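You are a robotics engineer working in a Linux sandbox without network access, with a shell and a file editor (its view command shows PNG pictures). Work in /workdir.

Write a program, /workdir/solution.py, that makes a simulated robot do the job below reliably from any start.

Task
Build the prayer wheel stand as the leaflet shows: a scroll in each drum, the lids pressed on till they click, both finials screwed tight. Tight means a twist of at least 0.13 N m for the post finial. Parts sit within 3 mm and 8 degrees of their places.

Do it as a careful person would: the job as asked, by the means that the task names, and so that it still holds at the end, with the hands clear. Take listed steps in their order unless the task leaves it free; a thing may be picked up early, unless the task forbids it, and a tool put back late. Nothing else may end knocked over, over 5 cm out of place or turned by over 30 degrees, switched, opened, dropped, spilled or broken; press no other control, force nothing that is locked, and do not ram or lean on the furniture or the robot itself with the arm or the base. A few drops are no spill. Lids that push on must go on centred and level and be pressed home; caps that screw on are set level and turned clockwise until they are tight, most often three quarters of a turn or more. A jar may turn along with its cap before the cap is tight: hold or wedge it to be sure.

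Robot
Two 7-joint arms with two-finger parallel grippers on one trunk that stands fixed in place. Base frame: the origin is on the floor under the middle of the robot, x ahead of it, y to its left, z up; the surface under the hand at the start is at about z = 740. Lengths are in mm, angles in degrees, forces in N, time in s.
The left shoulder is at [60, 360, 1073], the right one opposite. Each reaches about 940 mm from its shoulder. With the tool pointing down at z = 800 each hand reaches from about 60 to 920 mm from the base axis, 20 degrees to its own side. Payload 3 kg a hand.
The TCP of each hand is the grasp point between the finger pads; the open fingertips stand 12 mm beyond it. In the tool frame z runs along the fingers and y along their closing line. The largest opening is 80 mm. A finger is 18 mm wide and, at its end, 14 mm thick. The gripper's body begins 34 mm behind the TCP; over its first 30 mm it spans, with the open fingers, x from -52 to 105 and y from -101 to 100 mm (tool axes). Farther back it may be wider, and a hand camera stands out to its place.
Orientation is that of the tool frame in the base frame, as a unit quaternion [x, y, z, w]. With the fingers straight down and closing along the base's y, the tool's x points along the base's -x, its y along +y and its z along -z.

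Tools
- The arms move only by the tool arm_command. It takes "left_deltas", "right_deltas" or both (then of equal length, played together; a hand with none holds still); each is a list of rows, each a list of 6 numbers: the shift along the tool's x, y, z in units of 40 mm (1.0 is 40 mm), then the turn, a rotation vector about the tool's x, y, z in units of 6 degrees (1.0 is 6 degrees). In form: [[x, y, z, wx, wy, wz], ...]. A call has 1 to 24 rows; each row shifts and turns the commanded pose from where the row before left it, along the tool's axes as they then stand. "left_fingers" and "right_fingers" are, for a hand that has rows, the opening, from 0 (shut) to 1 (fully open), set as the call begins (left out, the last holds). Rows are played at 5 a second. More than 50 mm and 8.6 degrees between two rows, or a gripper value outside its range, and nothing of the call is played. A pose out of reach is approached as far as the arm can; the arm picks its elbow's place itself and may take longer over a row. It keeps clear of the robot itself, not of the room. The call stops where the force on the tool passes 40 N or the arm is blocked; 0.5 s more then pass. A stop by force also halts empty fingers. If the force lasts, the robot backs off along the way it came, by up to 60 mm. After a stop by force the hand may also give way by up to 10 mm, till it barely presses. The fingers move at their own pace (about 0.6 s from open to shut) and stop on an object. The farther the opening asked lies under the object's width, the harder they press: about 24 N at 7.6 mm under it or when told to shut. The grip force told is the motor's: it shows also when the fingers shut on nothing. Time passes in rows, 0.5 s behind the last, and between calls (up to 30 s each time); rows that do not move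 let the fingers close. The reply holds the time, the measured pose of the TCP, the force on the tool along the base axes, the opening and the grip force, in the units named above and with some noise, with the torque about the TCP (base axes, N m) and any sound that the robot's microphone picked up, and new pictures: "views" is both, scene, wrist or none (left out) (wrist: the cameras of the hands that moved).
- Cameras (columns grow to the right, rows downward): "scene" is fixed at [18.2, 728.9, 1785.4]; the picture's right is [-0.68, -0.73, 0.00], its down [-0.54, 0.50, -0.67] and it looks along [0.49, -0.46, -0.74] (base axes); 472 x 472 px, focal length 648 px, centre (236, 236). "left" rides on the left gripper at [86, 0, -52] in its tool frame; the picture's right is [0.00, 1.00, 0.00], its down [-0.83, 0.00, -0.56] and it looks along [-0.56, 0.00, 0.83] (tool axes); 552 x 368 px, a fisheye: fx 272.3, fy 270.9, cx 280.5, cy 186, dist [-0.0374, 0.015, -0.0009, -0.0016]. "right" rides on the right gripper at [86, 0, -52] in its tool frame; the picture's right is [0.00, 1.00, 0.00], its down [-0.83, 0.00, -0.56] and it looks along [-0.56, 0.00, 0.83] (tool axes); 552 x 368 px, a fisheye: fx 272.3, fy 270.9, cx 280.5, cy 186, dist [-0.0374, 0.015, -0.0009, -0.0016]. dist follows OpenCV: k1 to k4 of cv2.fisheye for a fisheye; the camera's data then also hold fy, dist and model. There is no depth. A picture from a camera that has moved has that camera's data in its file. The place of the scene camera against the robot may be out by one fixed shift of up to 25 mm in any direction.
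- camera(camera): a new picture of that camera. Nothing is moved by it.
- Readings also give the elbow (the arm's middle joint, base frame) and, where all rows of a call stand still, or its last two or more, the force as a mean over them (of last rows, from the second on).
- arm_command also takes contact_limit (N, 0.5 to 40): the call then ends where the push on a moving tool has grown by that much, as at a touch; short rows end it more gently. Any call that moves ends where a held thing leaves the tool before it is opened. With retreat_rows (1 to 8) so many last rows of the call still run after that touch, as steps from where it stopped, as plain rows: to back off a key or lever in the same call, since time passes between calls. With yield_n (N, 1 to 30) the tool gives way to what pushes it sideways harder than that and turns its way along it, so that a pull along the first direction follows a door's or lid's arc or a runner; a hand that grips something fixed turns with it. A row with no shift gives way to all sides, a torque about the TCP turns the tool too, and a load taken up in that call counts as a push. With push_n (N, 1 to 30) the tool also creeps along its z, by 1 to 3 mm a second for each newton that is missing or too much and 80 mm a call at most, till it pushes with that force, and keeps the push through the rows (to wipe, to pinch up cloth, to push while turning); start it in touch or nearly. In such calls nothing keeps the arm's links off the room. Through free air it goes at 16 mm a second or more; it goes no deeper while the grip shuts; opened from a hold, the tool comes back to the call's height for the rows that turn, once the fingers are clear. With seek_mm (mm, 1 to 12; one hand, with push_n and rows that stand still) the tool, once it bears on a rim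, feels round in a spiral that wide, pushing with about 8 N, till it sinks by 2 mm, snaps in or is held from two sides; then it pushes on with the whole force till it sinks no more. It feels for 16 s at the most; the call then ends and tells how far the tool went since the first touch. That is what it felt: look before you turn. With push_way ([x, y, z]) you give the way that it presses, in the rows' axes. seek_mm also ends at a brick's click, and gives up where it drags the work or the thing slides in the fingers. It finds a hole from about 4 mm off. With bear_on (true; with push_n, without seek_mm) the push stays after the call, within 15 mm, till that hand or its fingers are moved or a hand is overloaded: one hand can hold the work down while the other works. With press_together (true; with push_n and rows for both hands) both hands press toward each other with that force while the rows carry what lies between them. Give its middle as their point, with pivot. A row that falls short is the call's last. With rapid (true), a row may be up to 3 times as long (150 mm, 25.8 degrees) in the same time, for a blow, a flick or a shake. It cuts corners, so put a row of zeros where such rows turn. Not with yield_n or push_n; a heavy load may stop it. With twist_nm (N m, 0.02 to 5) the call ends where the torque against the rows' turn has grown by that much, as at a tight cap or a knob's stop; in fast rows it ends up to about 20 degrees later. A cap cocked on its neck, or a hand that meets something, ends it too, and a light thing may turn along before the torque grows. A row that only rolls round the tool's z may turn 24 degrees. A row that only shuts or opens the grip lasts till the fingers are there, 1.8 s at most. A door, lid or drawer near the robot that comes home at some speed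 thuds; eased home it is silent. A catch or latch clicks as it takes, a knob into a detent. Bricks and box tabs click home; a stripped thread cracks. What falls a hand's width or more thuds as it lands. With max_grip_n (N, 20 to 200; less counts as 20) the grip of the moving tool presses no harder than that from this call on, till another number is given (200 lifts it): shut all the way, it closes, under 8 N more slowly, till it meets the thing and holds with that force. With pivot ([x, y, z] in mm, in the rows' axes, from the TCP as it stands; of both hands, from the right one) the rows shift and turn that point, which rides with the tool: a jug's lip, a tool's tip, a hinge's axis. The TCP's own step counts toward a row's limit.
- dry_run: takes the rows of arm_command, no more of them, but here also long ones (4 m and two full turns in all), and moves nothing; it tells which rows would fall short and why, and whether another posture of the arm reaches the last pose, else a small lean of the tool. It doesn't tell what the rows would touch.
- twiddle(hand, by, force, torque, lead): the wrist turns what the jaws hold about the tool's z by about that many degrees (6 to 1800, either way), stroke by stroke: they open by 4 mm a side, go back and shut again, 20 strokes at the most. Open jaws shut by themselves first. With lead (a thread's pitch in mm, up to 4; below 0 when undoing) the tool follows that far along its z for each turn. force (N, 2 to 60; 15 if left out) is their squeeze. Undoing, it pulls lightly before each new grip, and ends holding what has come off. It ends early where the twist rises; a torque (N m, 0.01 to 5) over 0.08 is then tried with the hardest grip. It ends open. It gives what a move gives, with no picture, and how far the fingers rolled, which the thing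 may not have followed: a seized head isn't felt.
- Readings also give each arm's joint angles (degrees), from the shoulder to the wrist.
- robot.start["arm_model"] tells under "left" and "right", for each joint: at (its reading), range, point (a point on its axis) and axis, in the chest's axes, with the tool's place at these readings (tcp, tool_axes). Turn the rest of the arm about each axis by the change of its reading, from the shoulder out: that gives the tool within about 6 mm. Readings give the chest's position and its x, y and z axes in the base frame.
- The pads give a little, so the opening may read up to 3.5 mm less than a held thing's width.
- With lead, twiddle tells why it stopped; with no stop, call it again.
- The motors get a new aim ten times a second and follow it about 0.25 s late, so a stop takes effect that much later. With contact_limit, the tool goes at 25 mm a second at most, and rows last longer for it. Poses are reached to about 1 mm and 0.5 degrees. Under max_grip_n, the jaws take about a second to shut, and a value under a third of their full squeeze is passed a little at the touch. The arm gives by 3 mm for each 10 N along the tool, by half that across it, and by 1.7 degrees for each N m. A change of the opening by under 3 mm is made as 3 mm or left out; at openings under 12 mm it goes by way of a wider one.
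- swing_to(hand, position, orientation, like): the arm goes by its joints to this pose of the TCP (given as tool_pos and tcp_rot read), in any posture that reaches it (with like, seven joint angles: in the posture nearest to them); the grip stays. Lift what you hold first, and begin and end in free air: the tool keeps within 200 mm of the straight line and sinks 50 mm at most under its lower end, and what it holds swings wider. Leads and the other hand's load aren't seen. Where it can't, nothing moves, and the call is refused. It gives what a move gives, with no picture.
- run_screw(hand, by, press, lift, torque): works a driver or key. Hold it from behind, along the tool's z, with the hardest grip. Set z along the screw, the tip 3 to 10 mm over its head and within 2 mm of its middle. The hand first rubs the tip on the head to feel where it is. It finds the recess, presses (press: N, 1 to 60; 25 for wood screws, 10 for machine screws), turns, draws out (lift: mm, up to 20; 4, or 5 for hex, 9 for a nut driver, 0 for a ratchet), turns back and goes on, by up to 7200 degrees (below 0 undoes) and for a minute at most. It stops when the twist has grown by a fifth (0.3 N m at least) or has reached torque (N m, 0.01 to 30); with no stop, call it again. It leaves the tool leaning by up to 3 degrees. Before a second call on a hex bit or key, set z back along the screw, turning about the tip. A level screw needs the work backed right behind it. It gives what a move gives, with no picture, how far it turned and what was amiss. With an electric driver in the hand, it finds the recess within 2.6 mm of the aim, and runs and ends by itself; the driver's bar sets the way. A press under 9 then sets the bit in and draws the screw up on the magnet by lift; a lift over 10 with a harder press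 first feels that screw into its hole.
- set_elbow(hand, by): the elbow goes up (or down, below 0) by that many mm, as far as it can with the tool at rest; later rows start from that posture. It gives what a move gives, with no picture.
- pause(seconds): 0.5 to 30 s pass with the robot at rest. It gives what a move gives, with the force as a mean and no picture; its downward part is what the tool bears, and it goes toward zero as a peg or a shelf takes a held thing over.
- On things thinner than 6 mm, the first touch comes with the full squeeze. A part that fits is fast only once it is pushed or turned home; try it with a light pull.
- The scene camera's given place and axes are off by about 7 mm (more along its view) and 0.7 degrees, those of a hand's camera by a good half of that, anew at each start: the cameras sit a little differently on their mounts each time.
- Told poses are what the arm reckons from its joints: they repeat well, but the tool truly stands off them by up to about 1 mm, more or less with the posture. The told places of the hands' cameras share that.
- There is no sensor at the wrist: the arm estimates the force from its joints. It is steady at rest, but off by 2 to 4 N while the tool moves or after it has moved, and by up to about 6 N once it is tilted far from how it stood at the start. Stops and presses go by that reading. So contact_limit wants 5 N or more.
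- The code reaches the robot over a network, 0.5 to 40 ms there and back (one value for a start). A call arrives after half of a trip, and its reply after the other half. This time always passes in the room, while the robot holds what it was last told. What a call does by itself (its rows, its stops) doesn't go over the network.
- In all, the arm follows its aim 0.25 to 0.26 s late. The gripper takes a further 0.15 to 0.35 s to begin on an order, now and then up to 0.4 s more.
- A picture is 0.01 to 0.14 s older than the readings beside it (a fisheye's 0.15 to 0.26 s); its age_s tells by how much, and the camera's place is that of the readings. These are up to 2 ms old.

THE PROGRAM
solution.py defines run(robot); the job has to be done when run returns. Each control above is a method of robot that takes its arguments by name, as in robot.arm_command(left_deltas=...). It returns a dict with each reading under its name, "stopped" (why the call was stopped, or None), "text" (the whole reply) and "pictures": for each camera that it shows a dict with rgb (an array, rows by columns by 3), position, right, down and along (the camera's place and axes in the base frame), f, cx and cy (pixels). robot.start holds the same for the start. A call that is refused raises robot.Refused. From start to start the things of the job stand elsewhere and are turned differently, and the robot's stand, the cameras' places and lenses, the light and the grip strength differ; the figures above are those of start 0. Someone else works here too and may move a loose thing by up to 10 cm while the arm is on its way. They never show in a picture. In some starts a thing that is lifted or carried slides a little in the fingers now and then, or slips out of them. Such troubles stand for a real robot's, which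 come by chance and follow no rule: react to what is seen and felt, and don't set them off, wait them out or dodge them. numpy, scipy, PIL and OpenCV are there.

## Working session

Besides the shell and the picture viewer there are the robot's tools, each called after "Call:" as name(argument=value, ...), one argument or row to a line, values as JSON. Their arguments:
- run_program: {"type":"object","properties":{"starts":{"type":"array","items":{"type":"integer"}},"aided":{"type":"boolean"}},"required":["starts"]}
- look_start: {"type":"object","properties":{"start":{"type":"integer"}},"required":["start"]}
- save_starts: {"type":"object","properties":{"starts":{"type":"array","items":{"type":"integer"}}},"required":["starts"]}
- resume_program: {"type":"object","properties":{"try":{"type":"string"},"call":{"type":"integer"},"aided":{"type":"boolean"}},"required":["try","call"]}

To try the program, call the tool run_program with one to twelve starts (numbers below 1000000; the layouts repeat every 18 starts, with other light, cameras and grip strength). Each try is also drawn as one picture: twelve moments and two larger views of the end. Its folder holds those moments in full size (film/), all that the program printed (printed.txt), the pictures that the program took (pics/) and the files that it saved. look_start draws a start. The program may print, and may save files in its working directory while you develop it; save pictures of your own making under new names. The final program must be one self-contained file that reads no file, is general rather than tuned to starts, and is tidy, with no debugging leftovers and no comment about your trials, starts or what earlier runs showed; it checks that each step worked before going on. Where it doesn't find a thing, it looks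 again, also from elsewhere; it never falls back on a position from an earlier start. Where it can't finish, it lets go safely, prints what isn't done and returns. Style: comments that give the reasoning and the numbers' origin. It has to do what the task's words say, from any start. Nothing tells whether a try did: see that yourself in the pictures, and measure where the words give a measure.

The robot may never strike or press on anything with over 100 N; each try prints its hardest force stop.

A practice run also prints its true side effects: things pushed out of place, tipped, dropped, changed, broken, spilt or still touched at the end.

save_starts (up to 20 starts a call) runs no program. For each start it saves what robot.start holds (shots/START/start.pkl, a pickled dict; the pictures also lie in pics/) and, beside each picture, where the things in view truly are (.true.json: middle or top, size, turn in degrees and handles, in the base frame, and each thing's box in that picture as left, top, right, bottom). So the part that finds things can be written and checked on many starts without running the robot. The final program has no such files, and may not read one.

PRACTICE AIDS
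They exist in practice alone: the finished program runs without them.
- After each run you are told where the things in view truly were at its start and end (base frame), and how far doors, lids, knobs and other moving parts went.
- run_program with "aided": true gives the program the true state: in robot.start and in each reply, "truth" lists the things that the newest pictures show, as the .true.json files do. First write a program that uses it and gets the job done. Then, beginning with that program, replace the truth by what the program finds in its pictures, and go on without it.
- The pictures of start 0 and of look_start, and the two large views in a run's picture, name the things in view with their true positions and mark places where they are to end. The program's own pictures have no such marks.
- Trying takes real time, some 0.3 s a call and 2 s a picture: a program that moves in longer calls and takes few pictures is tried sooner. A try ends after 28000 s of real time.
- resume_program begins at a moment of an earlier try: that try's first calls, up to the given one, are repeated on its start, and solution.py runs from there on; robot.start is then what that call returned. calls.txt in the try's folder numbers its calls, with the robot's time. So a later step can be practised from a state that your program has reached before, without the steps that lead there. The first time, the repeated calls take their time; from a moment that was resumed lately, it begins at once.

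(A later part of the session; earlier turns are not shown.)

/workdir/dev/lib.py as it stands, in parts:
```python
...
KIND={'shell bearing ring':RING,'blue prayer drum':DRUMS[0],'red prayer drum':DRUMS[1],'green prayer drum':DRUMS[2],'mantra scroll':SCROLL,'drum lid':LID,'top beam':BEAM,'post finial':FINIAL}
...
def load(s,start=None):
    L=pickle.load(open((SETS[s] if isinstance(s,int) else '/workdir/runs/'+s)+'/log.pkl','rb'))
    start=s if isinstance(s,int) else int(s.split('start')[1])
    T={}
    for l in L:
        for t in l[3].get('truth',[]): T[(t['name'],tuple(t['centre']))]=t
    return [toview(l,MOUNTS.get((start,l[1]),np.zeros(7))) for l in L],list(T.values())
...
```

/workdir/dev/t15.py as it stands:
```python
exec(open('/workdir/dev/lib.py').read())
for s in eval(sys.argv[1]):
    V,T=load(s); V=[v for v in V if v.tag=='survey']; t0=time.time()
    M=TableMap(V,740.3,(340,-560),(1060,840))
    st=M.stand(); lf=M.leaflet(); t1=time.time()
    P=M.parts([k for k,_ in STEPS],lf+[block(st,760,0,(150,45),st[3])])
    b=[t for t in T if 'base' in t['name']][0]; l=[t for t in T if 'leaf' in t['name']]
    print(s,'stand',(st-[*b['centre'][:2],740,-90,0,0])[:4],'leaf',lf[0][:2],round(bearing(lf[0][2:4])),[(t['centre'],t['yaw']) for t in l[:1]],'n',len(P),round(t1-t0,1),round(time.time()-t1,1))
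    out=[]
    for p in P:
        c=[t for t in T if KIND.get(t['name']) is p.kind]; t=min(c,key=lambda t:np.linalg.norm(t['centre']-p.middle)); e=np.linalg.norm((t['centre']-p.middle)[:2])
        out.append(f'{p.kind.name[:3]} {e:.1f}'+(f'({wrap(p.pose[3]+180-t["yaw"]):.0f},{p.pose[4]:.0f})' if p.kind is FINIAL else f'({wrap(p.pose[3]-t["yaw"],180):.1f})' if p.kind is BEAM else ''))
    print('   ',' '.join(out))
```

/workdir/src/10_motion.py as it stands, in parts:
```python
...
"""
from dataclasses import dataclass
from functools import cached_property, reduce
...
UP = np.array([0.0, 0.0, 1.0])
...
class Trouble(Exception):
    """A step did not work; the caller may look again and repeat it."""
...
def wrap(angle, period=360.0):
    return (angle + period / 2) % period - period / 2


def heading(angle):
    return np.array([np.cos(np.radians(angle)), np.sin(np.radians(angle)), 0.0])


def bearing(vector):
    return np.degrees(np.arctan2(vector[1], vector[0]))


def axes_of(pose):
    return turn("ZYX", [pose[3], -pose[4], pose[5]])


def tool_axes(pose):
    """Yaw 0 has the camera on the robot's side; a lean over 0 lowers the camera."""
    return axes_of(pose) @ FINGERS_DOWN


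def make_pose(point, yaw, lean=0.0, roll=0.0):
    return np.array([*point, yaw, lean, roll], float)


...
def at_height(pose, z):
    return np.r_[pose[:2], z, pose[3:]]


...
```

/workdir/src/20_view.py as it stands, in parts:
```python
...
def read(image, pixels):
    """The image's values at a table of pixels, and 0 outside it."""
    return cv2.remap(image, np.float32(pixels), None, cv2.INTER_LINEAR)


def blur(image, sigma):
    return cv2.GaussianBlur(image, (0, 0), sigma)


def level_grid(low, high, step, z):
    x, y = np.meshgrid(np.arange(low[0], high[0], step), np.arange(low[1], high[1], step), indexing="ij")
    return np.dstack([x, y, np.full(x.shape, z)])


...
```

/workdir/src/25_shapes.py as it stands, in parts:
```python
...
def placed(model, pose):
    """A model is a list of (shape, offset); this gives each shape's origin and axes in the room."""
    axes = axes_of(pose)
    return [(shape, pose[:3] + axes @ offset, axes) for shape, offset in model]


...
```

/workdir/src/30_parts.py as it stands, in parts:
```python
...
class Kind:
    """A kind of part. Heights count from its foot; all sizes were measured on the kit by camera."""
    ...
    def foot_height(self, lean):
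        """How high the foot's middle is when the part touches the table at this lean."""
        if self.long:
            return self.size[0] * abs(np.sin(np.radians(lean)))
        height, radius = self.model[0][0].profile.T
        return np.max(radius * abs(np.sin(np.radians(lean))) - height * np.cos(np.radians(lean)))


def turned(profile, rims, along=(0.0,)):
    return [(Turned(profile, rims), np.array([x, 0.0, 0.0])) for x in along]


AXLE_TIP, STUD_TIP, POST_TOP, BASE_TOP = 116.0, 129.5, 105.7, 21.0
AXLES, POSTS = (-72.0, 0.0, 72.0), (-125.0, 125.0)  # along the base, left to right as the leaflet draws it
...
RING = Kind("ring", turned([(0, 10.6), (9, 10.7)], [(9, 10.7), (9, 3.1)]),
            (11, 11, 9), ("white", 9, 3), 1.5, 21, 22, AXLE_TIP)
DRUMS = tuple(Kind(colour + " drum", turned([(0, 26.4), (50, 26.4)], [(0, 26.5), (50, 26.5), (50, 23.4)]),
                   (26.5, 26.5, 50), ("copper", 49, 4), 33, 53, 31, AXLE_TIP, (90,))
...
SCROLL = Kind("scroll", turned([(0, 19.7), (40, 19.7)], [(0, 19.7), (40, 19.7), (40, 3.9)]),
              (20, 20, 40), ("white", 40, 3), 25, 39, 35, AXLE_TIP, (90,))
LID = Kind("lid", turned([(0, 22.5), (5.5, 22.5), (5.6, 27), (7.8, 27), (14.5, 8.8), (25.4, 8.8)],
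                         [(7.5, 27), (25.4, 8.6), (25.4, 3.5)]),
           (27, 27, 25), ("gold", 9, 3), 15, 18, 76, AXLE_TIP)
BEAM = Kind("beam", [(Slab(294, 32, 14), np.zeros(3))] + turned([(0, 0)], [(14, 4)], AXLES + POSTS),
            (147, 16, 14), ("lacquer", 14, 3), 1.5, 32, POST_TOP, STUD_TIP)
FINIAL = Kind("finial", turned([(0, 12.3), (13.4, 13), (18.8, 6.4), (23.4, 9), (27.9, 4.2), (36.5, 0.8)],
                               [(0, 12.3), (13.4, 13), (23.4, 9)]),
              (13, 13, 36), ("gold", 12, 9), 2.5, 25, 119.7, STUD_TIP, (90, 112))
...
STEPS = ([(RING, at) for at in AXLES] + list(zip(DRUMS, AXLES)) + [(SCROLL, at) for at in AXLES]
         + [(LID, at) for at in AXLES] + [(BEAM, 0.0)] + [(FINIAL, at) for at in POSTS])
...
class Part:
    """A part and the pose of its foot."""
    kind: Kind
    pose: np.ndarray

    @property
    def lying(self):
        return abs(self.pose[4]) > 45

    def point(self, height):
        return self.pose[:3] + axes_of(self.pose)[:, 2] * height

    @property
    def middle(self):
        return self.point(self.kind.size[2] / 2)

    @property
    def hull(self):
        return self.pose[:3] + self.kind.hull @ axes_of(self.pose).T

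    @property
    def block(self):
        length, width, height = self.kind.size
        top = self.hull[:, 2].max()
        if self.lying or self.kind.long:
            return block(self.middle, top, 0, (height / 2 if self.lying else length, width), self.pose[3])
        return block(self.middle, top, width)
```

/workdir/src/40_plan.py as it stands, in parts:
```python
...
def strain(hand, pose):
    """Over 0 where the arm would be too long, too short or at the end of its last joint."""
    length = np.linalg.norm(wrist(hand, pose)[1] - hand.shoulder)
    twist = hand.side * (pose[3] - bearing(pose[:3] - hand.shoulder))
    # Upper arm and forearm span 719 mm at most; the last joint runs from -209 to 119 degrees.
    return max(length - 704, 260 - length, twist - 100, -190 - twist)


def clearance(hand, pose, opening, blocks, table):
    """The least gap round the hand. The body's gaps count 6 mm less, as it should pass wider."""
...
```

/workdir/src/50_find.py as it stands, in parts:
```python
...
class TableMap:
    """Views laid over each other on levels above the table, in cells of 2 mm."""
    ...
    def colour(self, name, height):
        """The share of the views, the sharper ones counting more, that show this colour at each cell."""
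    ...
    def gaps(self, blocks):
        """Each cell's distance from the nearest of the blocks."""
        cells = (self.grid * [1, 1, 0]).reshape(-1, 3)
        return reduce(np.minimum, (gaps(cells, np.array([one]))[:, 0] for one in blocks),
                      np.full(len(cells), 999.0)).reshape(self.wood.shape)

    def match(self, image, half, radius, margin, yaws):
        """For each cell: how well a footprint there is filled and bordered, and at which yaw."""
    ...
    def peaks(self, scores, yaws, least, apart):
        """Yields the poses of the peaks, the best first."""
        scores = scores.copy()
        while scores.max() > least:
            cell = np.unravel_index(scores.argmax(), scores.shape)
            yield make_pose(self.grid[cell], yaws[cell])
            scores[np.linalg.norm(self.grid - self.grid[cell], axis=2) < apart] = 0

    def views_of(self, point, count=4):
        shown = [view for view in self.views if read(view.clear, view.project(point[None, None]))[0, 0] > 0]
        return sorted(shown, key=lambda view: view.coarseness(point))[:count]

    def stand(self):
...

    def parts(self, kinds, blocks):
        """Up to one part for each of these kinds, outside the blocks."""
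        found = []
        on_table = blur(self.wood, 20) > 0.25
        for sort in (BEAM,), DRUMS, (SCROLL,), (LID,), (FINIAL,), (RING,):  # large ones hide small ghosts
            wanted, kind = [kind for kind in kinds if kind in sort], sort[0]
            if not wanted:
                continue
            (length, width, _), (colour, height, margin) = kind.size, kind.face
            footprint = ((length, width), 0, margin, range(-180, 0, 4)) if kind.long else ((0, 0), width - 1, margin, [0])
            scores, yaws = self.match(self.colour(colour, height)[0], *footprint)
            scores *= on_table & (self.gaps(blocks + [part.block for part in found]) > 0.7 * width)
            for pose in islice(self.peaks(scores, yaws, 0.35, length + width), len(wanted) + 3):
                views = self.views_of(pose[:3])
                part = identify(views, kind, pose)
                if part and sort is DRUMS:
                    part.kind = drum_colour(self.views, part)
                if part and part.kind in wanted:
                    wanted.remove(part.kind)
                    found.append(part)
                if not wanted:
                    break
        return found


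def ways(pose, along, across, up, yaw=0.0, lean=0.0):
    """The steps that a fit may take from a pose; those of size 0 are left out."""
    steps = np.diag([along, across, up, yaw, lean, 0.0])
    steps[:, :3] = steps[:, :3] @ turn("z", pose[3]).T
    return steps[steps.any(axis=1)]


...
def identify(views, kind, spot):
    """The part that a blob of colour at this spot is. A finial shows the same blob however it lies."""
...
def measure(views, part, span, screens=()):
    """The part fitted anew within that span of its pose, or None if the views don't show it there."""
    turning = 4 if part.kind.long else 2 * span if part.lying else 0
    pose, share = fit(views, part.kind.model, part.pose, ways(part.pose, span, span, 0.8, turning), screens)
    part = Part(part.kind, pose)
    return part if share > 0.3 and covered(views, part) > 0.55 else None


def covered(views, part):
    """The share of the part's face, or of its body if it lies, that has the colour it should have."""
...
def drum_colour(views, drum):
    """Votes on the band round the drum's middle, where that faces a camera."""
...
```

```bash
cd /workdir; python3 - <<'E'
import re
s=open('src/50_find.py').read()
old=s[s.index("    def parts(self, kinds, blocks):"):s.index("def ways(")]
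new='''    def parts(self, kinds, blocks):
        """Up to one part for each of these kinds, outside the blocks; the best fits win."""
        found = []
        on_table = blur(self.wood, 20) > 0.25
        for sort in (BEAM,), DRUMS, (SCROLL,), (LID,), (FINIAL,), (RING,):  # large ones hide small ghosts
            wanted, kind = [kind for kind in kinds if kind in sort], sort[0]
            if not wanted:
                continue
            (length, width, _), (colour, height, margin) = kind.size, kind.face
            footprint = ((length, width), 0, margin, range(-180, 0, 4)) if kind.long else ((0, 0), width - 1, margin, [0])
            scores, yaws = self.match(self.colour(colour, height)[0], *footprint)
            scores *= on_table & (self.gaps(blocks + [part.block for part in found]) > 0.7 * width)
            spots = islice(self.peaks(scores, yaws, 0.4, length + width), len(wanted) + 3)
            fits = [identify(self.views_of(spot[:3]), kind, spot) for spot in spots]
            for part in sorted(filter(None, fits), key=lambda part: -part.share):
                part.kind = drum_colour(self.views, part) if sort is DRUMS else kind
                if part.kind in wanted and all(np.linalg.norm(part.middle - other.middle) > width for other in found):
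                    wanted.remove(part.kind)
                    found.append(part)
        return found

    def room(self, blocks):
        """Each cell's distance from where the table ends or something unknown stands."""
        bare = (blur(self.wood, 3) > 0.35) | (self.gaps(blocks) < 30)
        return 2 * cv2.distanceTransform(np.pad(np.uint8(bare), 1), cv2.DIST_L2, 5)[1:-1, 1:-1]


'''
s=s.replace(old,new)
s=s.replace('''    part = Part(part.kind, pose)
    return part if share > 0.3 and covered(views, part) > 0.55 else None''','''    part = Part(part.kind, pose, share)
    # True parts show two thirds of their edges or more; shadows and clutter seldom show over half.
    return part if share > 0.52 and covered(views, part) > 0.45 else None''')
open('src/50_find.py','w').write(s)
s=open('src/30_parts.py').read()
s=s.replace('''    """A part and the pose of its foot."""
    kind: Kind
    pose: np.ndarray
''','''    """A part, the pose of its foot, and the share of its edges that the pictures showed."""
    kind: Kind
    pose: np.ndarray
    share: float = 0.0
''')
s=s.replace('''DRUMS = tuple(Kind(colour + " drum", turned([(0, 26.4), (50, 26.4)], [(0, 26.5), (50, 26.5), (50, 23.4)]),''',
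'''# A drum is open, so it counts as solid only up to just under its scroll's top.
DRUMS = tuple(Kind(colour + " drum", turned([(0, 26.4), (43, 26.4)], [(0, 26.5), (50, 26.5), (50, 23.4)]),''')
open('src/30_parts.py','w').write(s)
E
cat > src/60_bench.py <<'E'


# ---------------------------------------------------------------- planning

LEANS = (0, -20, 20, -35, 30, -50)  # the camera's cube and the gripper's plug meet the table beyond these


@dataclass
class Grip:
    """A hand's hold on a part: the part's pose counted from the hand's, in the hand's axes."""
    hand: Hand
    kind: Kind
    hold: np.ndarray

    @classmethod
    def on(cls, part, hand, pose):
        """The pads turn the part their way, so its pose is written with the hand's yaw."""
        lean = part.pose[4] * (-1) ** round((pose[3] - part.pose[3]) / 180)
        return cls(hand, part.kind, np.r_[(part.pose - pose)[:3] @ axes_of(pose), 0, lean - pose[4], -pose[5]])

    def part_at(self, pose):
        return Part(self.kind, np.r_[pose[:3] + axes_of(pose) @ self.hold[:3], pose[3:] + self.hold[3:]])

    def pose_for(self, goal):
        pose = goal - np.r_[0, 0, 0, self.hold[3:]]
        pose[:3] -= axes_of(pose) @ self.hold[:3]
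        return pose

    @property
    def opening(self):
        return self.kind.width + 14

    @property
    def firm(self):
        """The pads give by up to 3.5 mm."""
        return abs(self.hand.opening - self.kind.width) < 5


def tip_depth(lean):
    """How far the fingers' lowest corner lies under the TCP."""
    return 12 * np.cos(np.radians(lean)) + 9.5 * abs(np.sin(np.radians(lean)))


def yaws_for(hand, point, yaw, step):
    """The yaws, in such steps from this one, that lie near the wrist's range; the easiest first."""
    easy = bearing(point - hand.shoulder) - 40 * hand.side
    return sorted(easy + wrap(yaw - easy + np.arange(0, 360, step)), key=lambda yaw: abs(yaw - easy))


@dataclass
class Pick:
    """A way to take a part: along tells how far from the beam's middle."""
    part: Part
    hand: Hand
    yaw: float
    lean: float = 0.0
    along: float = 0.0

    @property
    def pose(self):
        """The pads' middle, 3 mm beyond the TCP, comes over the part's axis."""
        kind = self.part.kind
        yaw = self.yaw + wrap(self.part.pose[3] - self.yaw, 180) * (self.part.lying or kind.long)
        pose = make_pose(self.part.point(0.39 * kind.size[2]) + self.along * heading(yaw), yaw, self.lean)
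        pose[:3] -= 3 * tool_axes(pose)[:, 2]
        floor = self.part.pose[2] - kind.foot_height(self.part.pose[4])
        tips = max(1.5, kind.width - 33) if self.part.lying else kind.tips  # the gripper's body passes over it
        return at_height(pose, floor + tips + tip_depth(self.lean))

    @property
    def grip(self):
        return Grip.on(self.part, self.hand, self.pose)


class Bench:
    """What is known to be on the table, and the plans that follow from it."""

    def __init__(self, hands):
        self.hands, self.table, self.done = hands, 740.0, 0
        self.stand = self.map = self.room = None
        self.leaflet, self.loose = [], []

    def seat(self, kind, at):
        return Part(kind, self.stand + np.r_[at * heading(self.stand[3]) + kind.seat * UP, 0, 0, 0])

    @property
    def mounted(self):
        return [self.seat(*step) for step in STEPS[:self.done]]

    @property
    def missing(self):
        kinds = [kind for kind, _ in STEPS[self.done:]]
        for part in self.loose:
            kinds.remove(part.kind)
        return kinds

    def blocks(self, without=None):
        if self.stand is None:
            return []
        foot, yaw = self.stand[:3], self.stand[3]
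        pins = [block(foot + at * heading(yaw), foot[2] + height, radius) for places, height, radius in
                ((AXLES, AXLE_TIP, 2.5), (POSTS, POST_TOP, 11), (POSTS, STUD_TIP, 2.7)) for at in places]
        parts = [part.block for part in self.mounted + self.loose if part is not without]
        return [block(foot, foot[2] + BASE_TOP, 0, (150, 45), yaw)] + pins + parts + self.leaflet

    def screens(self, *more):
        return [solid for part in self.mounted + self.loose + list(more) for solid in placed(part.kind.model, part.pose)]

    def gap(self, hand, pose, opening, blocks):
        return -1 if strain(hand, pose) > 0 else clearance(hand, pose, opening, np.array(blocks), self.table)

    def mounting_yaw(self, hand, seat):
        """The gripper's wide body has to lie across the base, or it would meet the posts."""
        pose = Pick(seat, hand, 0).pose
        return next((yaw for yaw in yaws_for(hand, pose[:3], seat.pose[3], 180)
                     if strain(hand, make_pose(pose[:3], yaw)) <= 0), None)

    def picks(self, part, hands, leans, alongs, least):
        """For each hand and lean the free ways to take the part; of a round one only the freest."""
        blocks, free_yaw = self.blocks(part), not (part.lying or part.kind.long)
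        for lean, along, hand in product(leans, alongs, hands):
            picks = [Pick(part, hand, yaw, lean, along)
                     for yaw in yaws_for(hand, part.middle, part.pose[3], 10 if free_yaw else 180)]
            widths = [min(self.gap(hand, pick.pose, pick.grip.opening, blocks), 15) for pick in picks]
            yield from (picks[i] for i in np.argsort(np.negative(widths), kind="stable")[:1 if free_yaw else 2]
                        if widths[i] >= least)

    def spots(self, part):
        """Places on the table, far from other things and from its edge, yet near the part and the stand."""
        grid, room = self.map.grid[::5, ::5].reshape(-1, 3), self.room[::5, ::5].ravel()
        free = gaps(grid, np.array(self.blocks(part))).min(1) - part.kind.size[1]
        way = np.linalg.norm(grid - part.middle, axis=1) + np.linalg.norm(grid - self.stand[:3], axis=1)
        usable = (free > 20) & (room > 50)
        merits = (np.minimum(free, 80) + np.minimum(room, 130) - 0.15 * way)[usable]
        grid = grid[usable]
        while len(grid):
            spot = grid[merits.argmax()]
            yield spot
            apart = np.linalg.norm(grid - spot, axis=1) > 35
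            grid, merits = grid[apart], merits[apart]

    def landings(self, grip, part, lean, spots):
        """Ways to set a held part down with the hand at this lean: the hand's pose, and the part as it will rest."""
        hand, kind, blocks = grip.hand, grip.kind, self.blocks(part)
        tilt = lean + grip.hold[4]
        for spot in spots:
            for yaw in yaws_for(hand, spot, self.stand[3], 30):
                goal = make_pose(spot + kind.foot_height(tilt) * UP, yaw, tilt)
                pose = grip.pose_for(goal)
                pose[2] = max(pose[2], self.table + 1 + tip_depth(lean))
                rest = Part(kind, goal if abs(tilt) > 45 else make_pose(spot, yaw))
                if self.gap(hand, pose, grip.opening, blocks) >= 8 and self.fits(rest, blocks):
                    yield pose, rest
                    if not (rest.lying or kind.long):
                        break

    def fits(self, part, blocks):
        cells = np.round((part.hull - self.map.grid[0, 0])[:, :2] / 2).astype(int)
        cells = np.clip(cells, 0, np.array(self.room.shape) - 1)
        return self.room[tuple(cells.T)].min() > 20 and gaps(part.hull, np.array(blocks)).min() > 12

    def plan(self, part, at, relays, least=3, origin=None):
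        """The next pick, and where to set the part down, if it can be mounted after so many set-downs.

        A part is set down to pass it to the other hand, to get it out of a corner, or to stand it up."""
        if relays == 0:
            hands = [hand for hand in self.hands if self.mounting_yaw(hand, self.seat(part.kind, at)) is not None]
            return next(((pick, None) for pick in self.picks(part, hands * (not part.lying), [0], [0], least)), None)
        leans, alongs = ((0, -20), (0, 60, -60, 100, -100, 130, -130)) if part.kind.long else (LEANS, [0])
        spots = list(islice(self.spots(part), 60))
        for pick in self.picks(part, self.hands, leans, alongs, least):
            grip = pick.grip
            # The wrist can't turn a lying part quite upright, but from 32 degrees it falls onto its foot.
            upright = np.clip(-grip.hold[4], min(LEANS), max(LEANS))
            lean = upright if abs(upright + grip.hold[4]) < 33 else pick.lean
            if abs(lean + grip.hold[4]) < 45 or relays > 1:
                for pose, rest in self.landings(grip, part, lean, spots):
                    if self.imagine(part, rest).plan(rest, at, relays - 1, 10):
                        return pick, pose
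        return None

    def imagine(self, part, rest):
        bench = copy(self)
        bench.loose = [rest if other is part else other for other in self.loose]
        return bench

    def route(self, hand, goal, opening, grip):
        """Up, across and down, as low as is safe: a part that slips out should not fall far."""
        blocks = np.array(self.blocks() + [block((600, 0), self.table + 50, 2000)])  # parts may have been moved
        for height in range(800, 1021, 10):
            start, end = (at_height(pose, max(pose[2], height)) for pose in (hand.aim, goal))
            count = int(np.linalg.norm((end - start)[:3]) / 20 + np.abs(end - start)[3:].sum() / 6) + 2
            if all(clearance(hand, pose, opening, blocks, self.table) > 10
                   and not (grip and gaps(grip.part_at(pose).hull, blocks).min() < 10)
                   for pose in np.linspace(start, end, count)):
                return [start, end, goal]
        raise Trouble(f"the {hand.name} hand has no free way")
E
sed -i 's/^from dataclasses import dataclass/from copy import copy\nfrom dataclasses import dataclass/' src/10_motion.py
sed -i 's/def plan(self, part, at, relays, least=3, origin=None)/def plan(self, part, at, relays, least=3)/' src/60_bench.py
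cat > dev/t18.py <<'E'
exec(open('/workdir/dev/lib.py').read())
import json
class FakeHand(Hand):
    def __init__(s,n):
        s.name=n; s.side=1 if n=='left' else -1; s.shoulder=np.array([60.,360.*s.side,1073.]); s.aim=make_pose((420,620*s.side,1020),0)
def truth(s):
    T={}
    for f in glob.glob(f'/workdir/shots/{s}/**/*.true.json',recursive=True):
        d=json.load(open(f))
        for t in (d if isinstance(d,list) else next(v for v in d.values() if isinstance(v,list))): T[(t['name'],tuple(t['centre']))]=t
    return list(T.values())
def bench_of(s,tilt=90):
    T=truth(s); B=Bench([FakeHand('left'),FakeHand('right')])
    b=[t for t in T if 'base' in t['name']][0]['centre']; B.stand=make_pose((b[0],b[1],740),-90)
    for t in T:
        k=KIND.get(t['name'])
        if k is FINIAL:
            p=make_pose((*t['centre'][:2],740+k.foot_height(tilt)),t['yaw']+180,tilt); p[:2]-=axes_of(p)[:2,2]*18; B.loose.append(Part(k,p))
        elif k: B.loose.append(Part(k,make_pose((*t['centre'][:2],740),t['yaw'])))
    l=[t for t in T if 'leaf' in t['name']][0]
    B.leaf=l
    return B
if __name__=='__main__' and len(sys.argv)==1:
    for s in range(18): B=bench_of(s); print(s,len(B.loose),B.stand[:2],B.leaf)
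E
python3 dev/t18.py | cut -c1-260; python3 dev/t15.py "sorted(SETS)"
```

```text
0 stand [-0.13  0.43 -0.27 -0.02] leaf [903.19 216.34] 6 [] n 15 3.3 6.8
    bea 0.6(-0.3) red 0.9 gre 0.7 blu 0.1 scr 0.9 scr 1.3 scr 0.8 lid 0.2 lid 0.6 lid 1.1 fin 0.4(-1,90) fin 1.0(-9,90) rin 0.9 rin 0.9 rin 0.3
1 stand [ 0.14 -0.82  0.79 -0.02] leaf [923.76 249.28] -12 [] n 15 3.0 7.2
    bea 0.5(0.3) blu 0.5 red 1.1 gre 1.1 scr 1.3 scr 0.4 scr 1.1 lid 0.4 lid 1.1 lid 1.6 fin 0.8(-0,90) fin 1.2(-9,90) rin 1.5 rin 1.4 rin 0.1
4 stand [ 0.15 -0.77  0.51 -0.01] leaf [925.76 176.72] 12 [] n 15 2.8 6.8
    bea 1.1(0.4) gre 0.5 red 0.7 blu 0.9 scr 1.2 scr 1.2 scr 0.9 lid 1.3 lid 0.5 lid 0.9 fin 2.0(0,90) fin 0.5(12,90) rin 2.9 rin 1.6 rin 0.9
7 stand [0.63 0.68 0.87 0.01] leaf [937.05 163.83] -3 [([1025.0, 154.0, 873.0], -91.0)] n 15 3.0 5.8
    bea 1.0(-0.1) blu 1.1 red 1.4 gre 1.0 scr 1.0 scr 0.4 scr 1.3 lid 1.0 lid 0.3 lid 0.4 fin 0.6(1,90) fin 0.4(-13,90) rin 0.8 rin 1.0 rin 1.7
8 stand [-0.15 -0.27  0.26 -0.04] leaf [927.76 180.72] 12 [] n 15 2.8 7.1
    bea 0.8(0.2) gre 0.5 red 0.3 blu 0.4 scr 0.6 scr 0.8 scr 0.7 lid 0.2 lid 0.7 lid 0.4 fin 0.4(0,90) fin 0.5(-5,90) rin 1.0 rin 0.5 rin 0.4
10 stand [-0.17 -0.74  0.81 -0.03] leaf [861.76 141.28] -12 [([952.0, 127.0, 873.0], -103.0)] n 15 3.1 7.4
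    bea 0.2(-0.5) blu 0.5 red 0.6 gre 0.5 scr 0.9 scr 0.6 scr 0.3 lid 0.7 lid 1.1 lid 0.9 fin 0.3(-0,90) fin 0.7(-2,90) rin 1.4 rin 1.6 rin 0.2
11 stand [ 1.    0.82  1.05 -0.01] leaf [869. 238.] 0 [([955.0, 230.0, 873.0], -90.0)] n 15 3.2 7.1
    bea 1.8(0.3) gre 1.5 red 1.4 blu 1.6 scr 1.8 scr 2.2 scr 1.1 lid 0.9 lid 1.1 lid 0.5 fin 1.5(-0,90) fin 2.1(7,90) rin 1.2 rin 0.5 rin 1.6
13 stand [-0.14 -0.54  0.11 -0.06] leaf [961.19 154.34] 6 [([1049.0, 163.0, 873.0], -84.0)] n 15 2.9 6.6
    bea 0.6(-0.5) gre 0.4 blu 1.1 red 0.9 scr 0.6 scr 0.3 scr 0.9 lid 0.1 lid 0.4 lid 0.6 fin 0.6(1,90) fin 1.1(1,90) rin 0.2 rin 0.5 rin 0.7
14 stand [-0.69  0.27  0.18 -0.06] leaf [853.  64.] 0 [([943.0, 62.0, 873.0], -91.0)] n 15 2.9 7.5
    bea 0.7(-0.3) blu 0.6 red 0.7 gre 0.8 scr 1.0 scr 0.4 scr 0.5 lid 1.5 lid 1.6 lid 1.3 fin 1.6(1,90) fin 1.1(-7,90) rin 1.1 rin 1.1 rin 1.6
16 stand [ 0.31 -0.02  1.03 -0.01] leaf [837.05  25.83] -3 [([926.0, 25.0, 873.0], -92.0)] n 15 2.9 6.9
    bea 0.5(-0.4) gre 1.1 red 0.6 blu 1.0 scr 0.8 scr 0.9 scr 0.8 lid 0.6 lid 0.6 lid 0.7 fin 0.2(2,90) fin 1.1(9,90) rin 0.5 rin 0.4 rin 0.4Traceback (most recent call last):
  File "/workdir/dev/t18.py", line 24, in <module>
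    for s in range(18): B=bench_of(s); print(s,len(B.loose),B.stand[:2],B.leaf)
                          ~~~~~~~~^^^
  File "/workdir/dev/t18.py", line 20, in bench_of
    l=[t for t in T if 'leaf' in t['name']][0]
      ~~~~~~~~~~~~~~~~~~~~~~~~~~~~~~~~~~~~~^^^
IndexError: list index out of range
```

```bash
cd /workdir; python3 - <<'E'
s=open('dev/t18.py').read()
s=s[:s.index("    l=[t for t in T if 'leaf'")]+'''    l=[t for t in T if 'leaf' in t['name']]
    c,yaw=(np.array(l[0]['centre'])-88*heading(l[0]['yaw']+90),l[0]['yaw']+90) if l else (B.stand[:3]+[180,0,0],0)
    B.leaflet=[block(c+(d-5)*heading(yaw),740+(d+10)/np.tan(np.radians(28)),0,(5,222),yaw) for d in range(0,150,10)]
    M=TableMap.__new__(TableMap); M.grid=level_grid((340,-560),(1060,840),2.,740.); d=M.grid-B.stand[:3]
    M.wood=np.float32((d[...,0]>-245)&(d[...,0]<330)&(d[...,1]>-600)&(d[...,1]<680)); B.map=M; B.room=M.room([np.zeros(8)+[0,0,1,0,0,0,0,0]])
    return B
def simulate(B,verbose=True):
    out=[];tmax=0
    for i,(kind,at) in enumerate(STEPS):
        B.done=i; txt=kind.name[:3]+':'
        for n in range(5):
            t=time.time()
            r=next((p for relays in range(3) for part in B.loose if part.kind is kind for p in [B.plan(part,at,relays)] if p),None)
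            tmax=max(tmax,time.time()-t)
            if r is None: txt+='FAIL'+str([p.pose[:2].round() for p in B.loose if p.kind is kind]); B.loose.remove([p for p in B.loose if p.kind is kind][0]); break
            pick,pose=r; h=pick.hand; g=B.gap(h,pick.pose,pick.grip.opening,B.blocks(pick.part))
            txt+=h.name[0].upper()+(f'{pick.lean:+.0f}' if pick.lean else '')+(f'@{pick.along}' if pick.along else '')+(f'[{g:.0f}]' if g<8 else '')
            B.route(h,at_height(pick.pose,pick.pose[2]+50),pick.grip.opening,None); h.aim=pick.pose
            B.loose.remove(pick.part)
            if pose is None:
                seat=B.seat(kind,at); goal=pick.grip.pose_for(make_pose(at_height(seat.pose,740+kind.pin+6)[:3],B.mounting_yaw(h,seat))); B.route(h,goal,kind.width,pick.grip); h.aim=goal
                break
            B.route(h,at_height(pose,pose[2]+8),kind.width,pick.grip); h.aim=pose
            p=pick.grip.part_at(pose); txt+=f'>({p.pose[0]:.0f},{p.pose[1]:.0f})'
            B.loose.append(Part(kind,np.r_[p.pose[:2],740+kind.foot_height(p.pose[4]),p.pose[3:]] if p.lying else make_pose((*p.pose[:2],740),p.pose[3])))
        out.append(txt)
    return out,tmax
if __name__=='__main__':
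    for s in eval(sys.argv[1]):
        B=bench_of(s,int(sys.argv[2])); n=len(B.loose)
        if n<15: print(s,'only',n); continue
        o,t=simulate(B); print(s,f'{t:.1f}s',' '.join(x for x in o if x[4:]!='L'))
'''
open('dev/t18.py','w').write(s)
E
python3 dev/t18.py "range(18)" 90
```

```text
0 0.6s rin:R lid:R>(610,-170)L lid:FAIL[array([802., 124.])] bea:L@130>(580,360)L fin:L+20>(580,190)L fin:R>(700,-100)R+20>(710,-100)R
1 0.1s rin:L[7] rin:L[3] rin:R>(700,-90)L scr:L-20>(770,500)L scr:L-35[6]>(770,500)L lid:L-20>(730,-10)L lid:R>(650,-100)L bea:FAIL[array([600., 223.])] fin:L+20>(590,30)L fin:R+20>(730,0)L
2 0.3s rin:R>(680,-110)L scr:L-20>(720,500)L lid:R-20>(670,-100)L bea:L@130>(500,230)L fin:L+20[8]>(720,10)L fin:L+20>(580,10)L
3 0.4s rin:R rin:FAIL[array([ 837., -196.])] lid:R lid:R bea:L@100>(500,50)L fin:FAIL[array([764., -12.]), array([ 606., -173.])] fin:FAIL[array([ 606., -173.])]
4 0.4s rin:L[7] rin:R-35>(630,10)L rin:R-20>(630,10)L bea:FAIL[array([634., 218.])] fin:R+20>(630,-10)L fin:R>(780,-90)R+20>(690,-50)L
5 0.2s rin:R-20>(750,-10)L gre:L[6] lid:R>(710,-80)L fin:L+20>(620,-50)L fin:FAIL[array([691.,  61.])]
6 0.3s lid:R-20>(620,-130)L lid:R lid:L-20[8]>(720,-110)R bea:L@60[5]>(500,160)L fin:R-35>(620,-100)L fin:R+20>(530,-60)L
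7 0.3s rin:R>(670,-120)L rin:R-20>(670,-120)L blu:L-20>(820,370)L lid:R bea:FAIL[array([643.,  97.])] fin:R+20>(640,-120)L fin:FAIL[array([846.,  20.])]
8 0.2s rin:R>(650,-20)L scr:L-20>(770,450)L scr:L-50>(770,450)L lid:R>(580,-30)L fin:R+20>(680,-50)L fin:FAIL[array([786.,  -5.])]
9 0.8s rin:R>(690,-100)L rin:R-20>(680,-90)L rin:FAIL[array([747.,  86.])] gre:L[5] bea:R@60>(500,220)L fin:L+20>(540,-50)L fin:FAIL[array([652.,  17.])]
10 0.2s rin:L[4] rin:R rin:R scr:L-20[4]>(710,300)L lid:R bea:L@60>(540,270)L fin:R+20[4]>(570,-190)L fin:R+20>(540,-170)L
11 0.1s lid:R bea:L-20@130>(680,450)L fin:L+20>(590,-70)L fin:FAIL[array([578., 202.])]
12 0.7s rin:R>(540,-20)L scr:L-20>(700,500)L scr:FAIL[array([825., 444.])] bea:L-20@130>(500,240)L fin:L+20[8]>(640,0)L fin:R+20>(600,0)L
13 0.4s rin:R>(670,-80)L rin:R-20>(680,-100)L blu:L-20>(700,490)L scr:L-20>(820,500)L lid:R-35>(640,-130)L bea:L@60>(600,150)L fin:L>(710,0)L+20>(700,0)L fin:FAIL[array([848., 308.])]
14 0.2s rin:R>(670,-110)L rin:R rin:R lid:R bea:L@130[4]>(500,90)L fin:L+20>(540,-140)L fin:R+20>(650,-150)L
15 0.1s rin:R>(700,40)L scr:L[4] lid:R>(720,-10)L bea:L@60>(500,240)L fin:L+20>(600,0)L fin:R+20>(730,0)L
16 0.3s scr:L+30[7]>(720,350)L lid:R bea:L-20@130>(500,110)L fin:FAIL[array([780., 185.]), array([ 746., -111.])] fin:FAIL[array([ 746., -111.])]
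17 0.3s rin:R>(580,150)L rin:R>(580,150)L rin:R scr:L-20>(760,350)L lid:R lid:R-20>(790,-190)R fin:R+20>(580,-110)L fin:L+20>(670,-150)R
```

```bash
cd /workdir; python3 - <<'E'
import sys; sys.argv=['x']; __name__='m'
exec(open('dev/t18.py').read())
for s in range(18):
    T=truth(s); b=[t for t in T if 'base' in t['name']][0]['centre']
    print(s,b[:2],[(t['centre'],t['yaw'],t['size']) for t in T if 'leaf' in t['name']])
E
grep -h -i leaf runs/*/printed.txt | head -3; ls shots
```

```text
0 [700.0, 150.0] []
1 [700.0, 250.0] []
2 [650.0, 250.0] []
3 [650.0, 50.0] []
4 [750.0, 200.0] []
5 [650.0, 250.0] []
6 [650.0, 150.0] []
7 [750.0, 100.0] []
8 [700.0, 200.0] []
9 [650.0, 250.0] []
10 [650.0, 50.0] []
11 [650.0, 200.0] []
12 [650.0, 250.0] []
13 [750.0, 250.0] []
14 [650.0, 100.0] []
15 [650.0, 250.0] []
16 [650.0, 100.0] []
17 [700.0, 100.0] []
0
1
10
11
12
13
14
15
16
17
2
3
4
5
6
7
8
9
```

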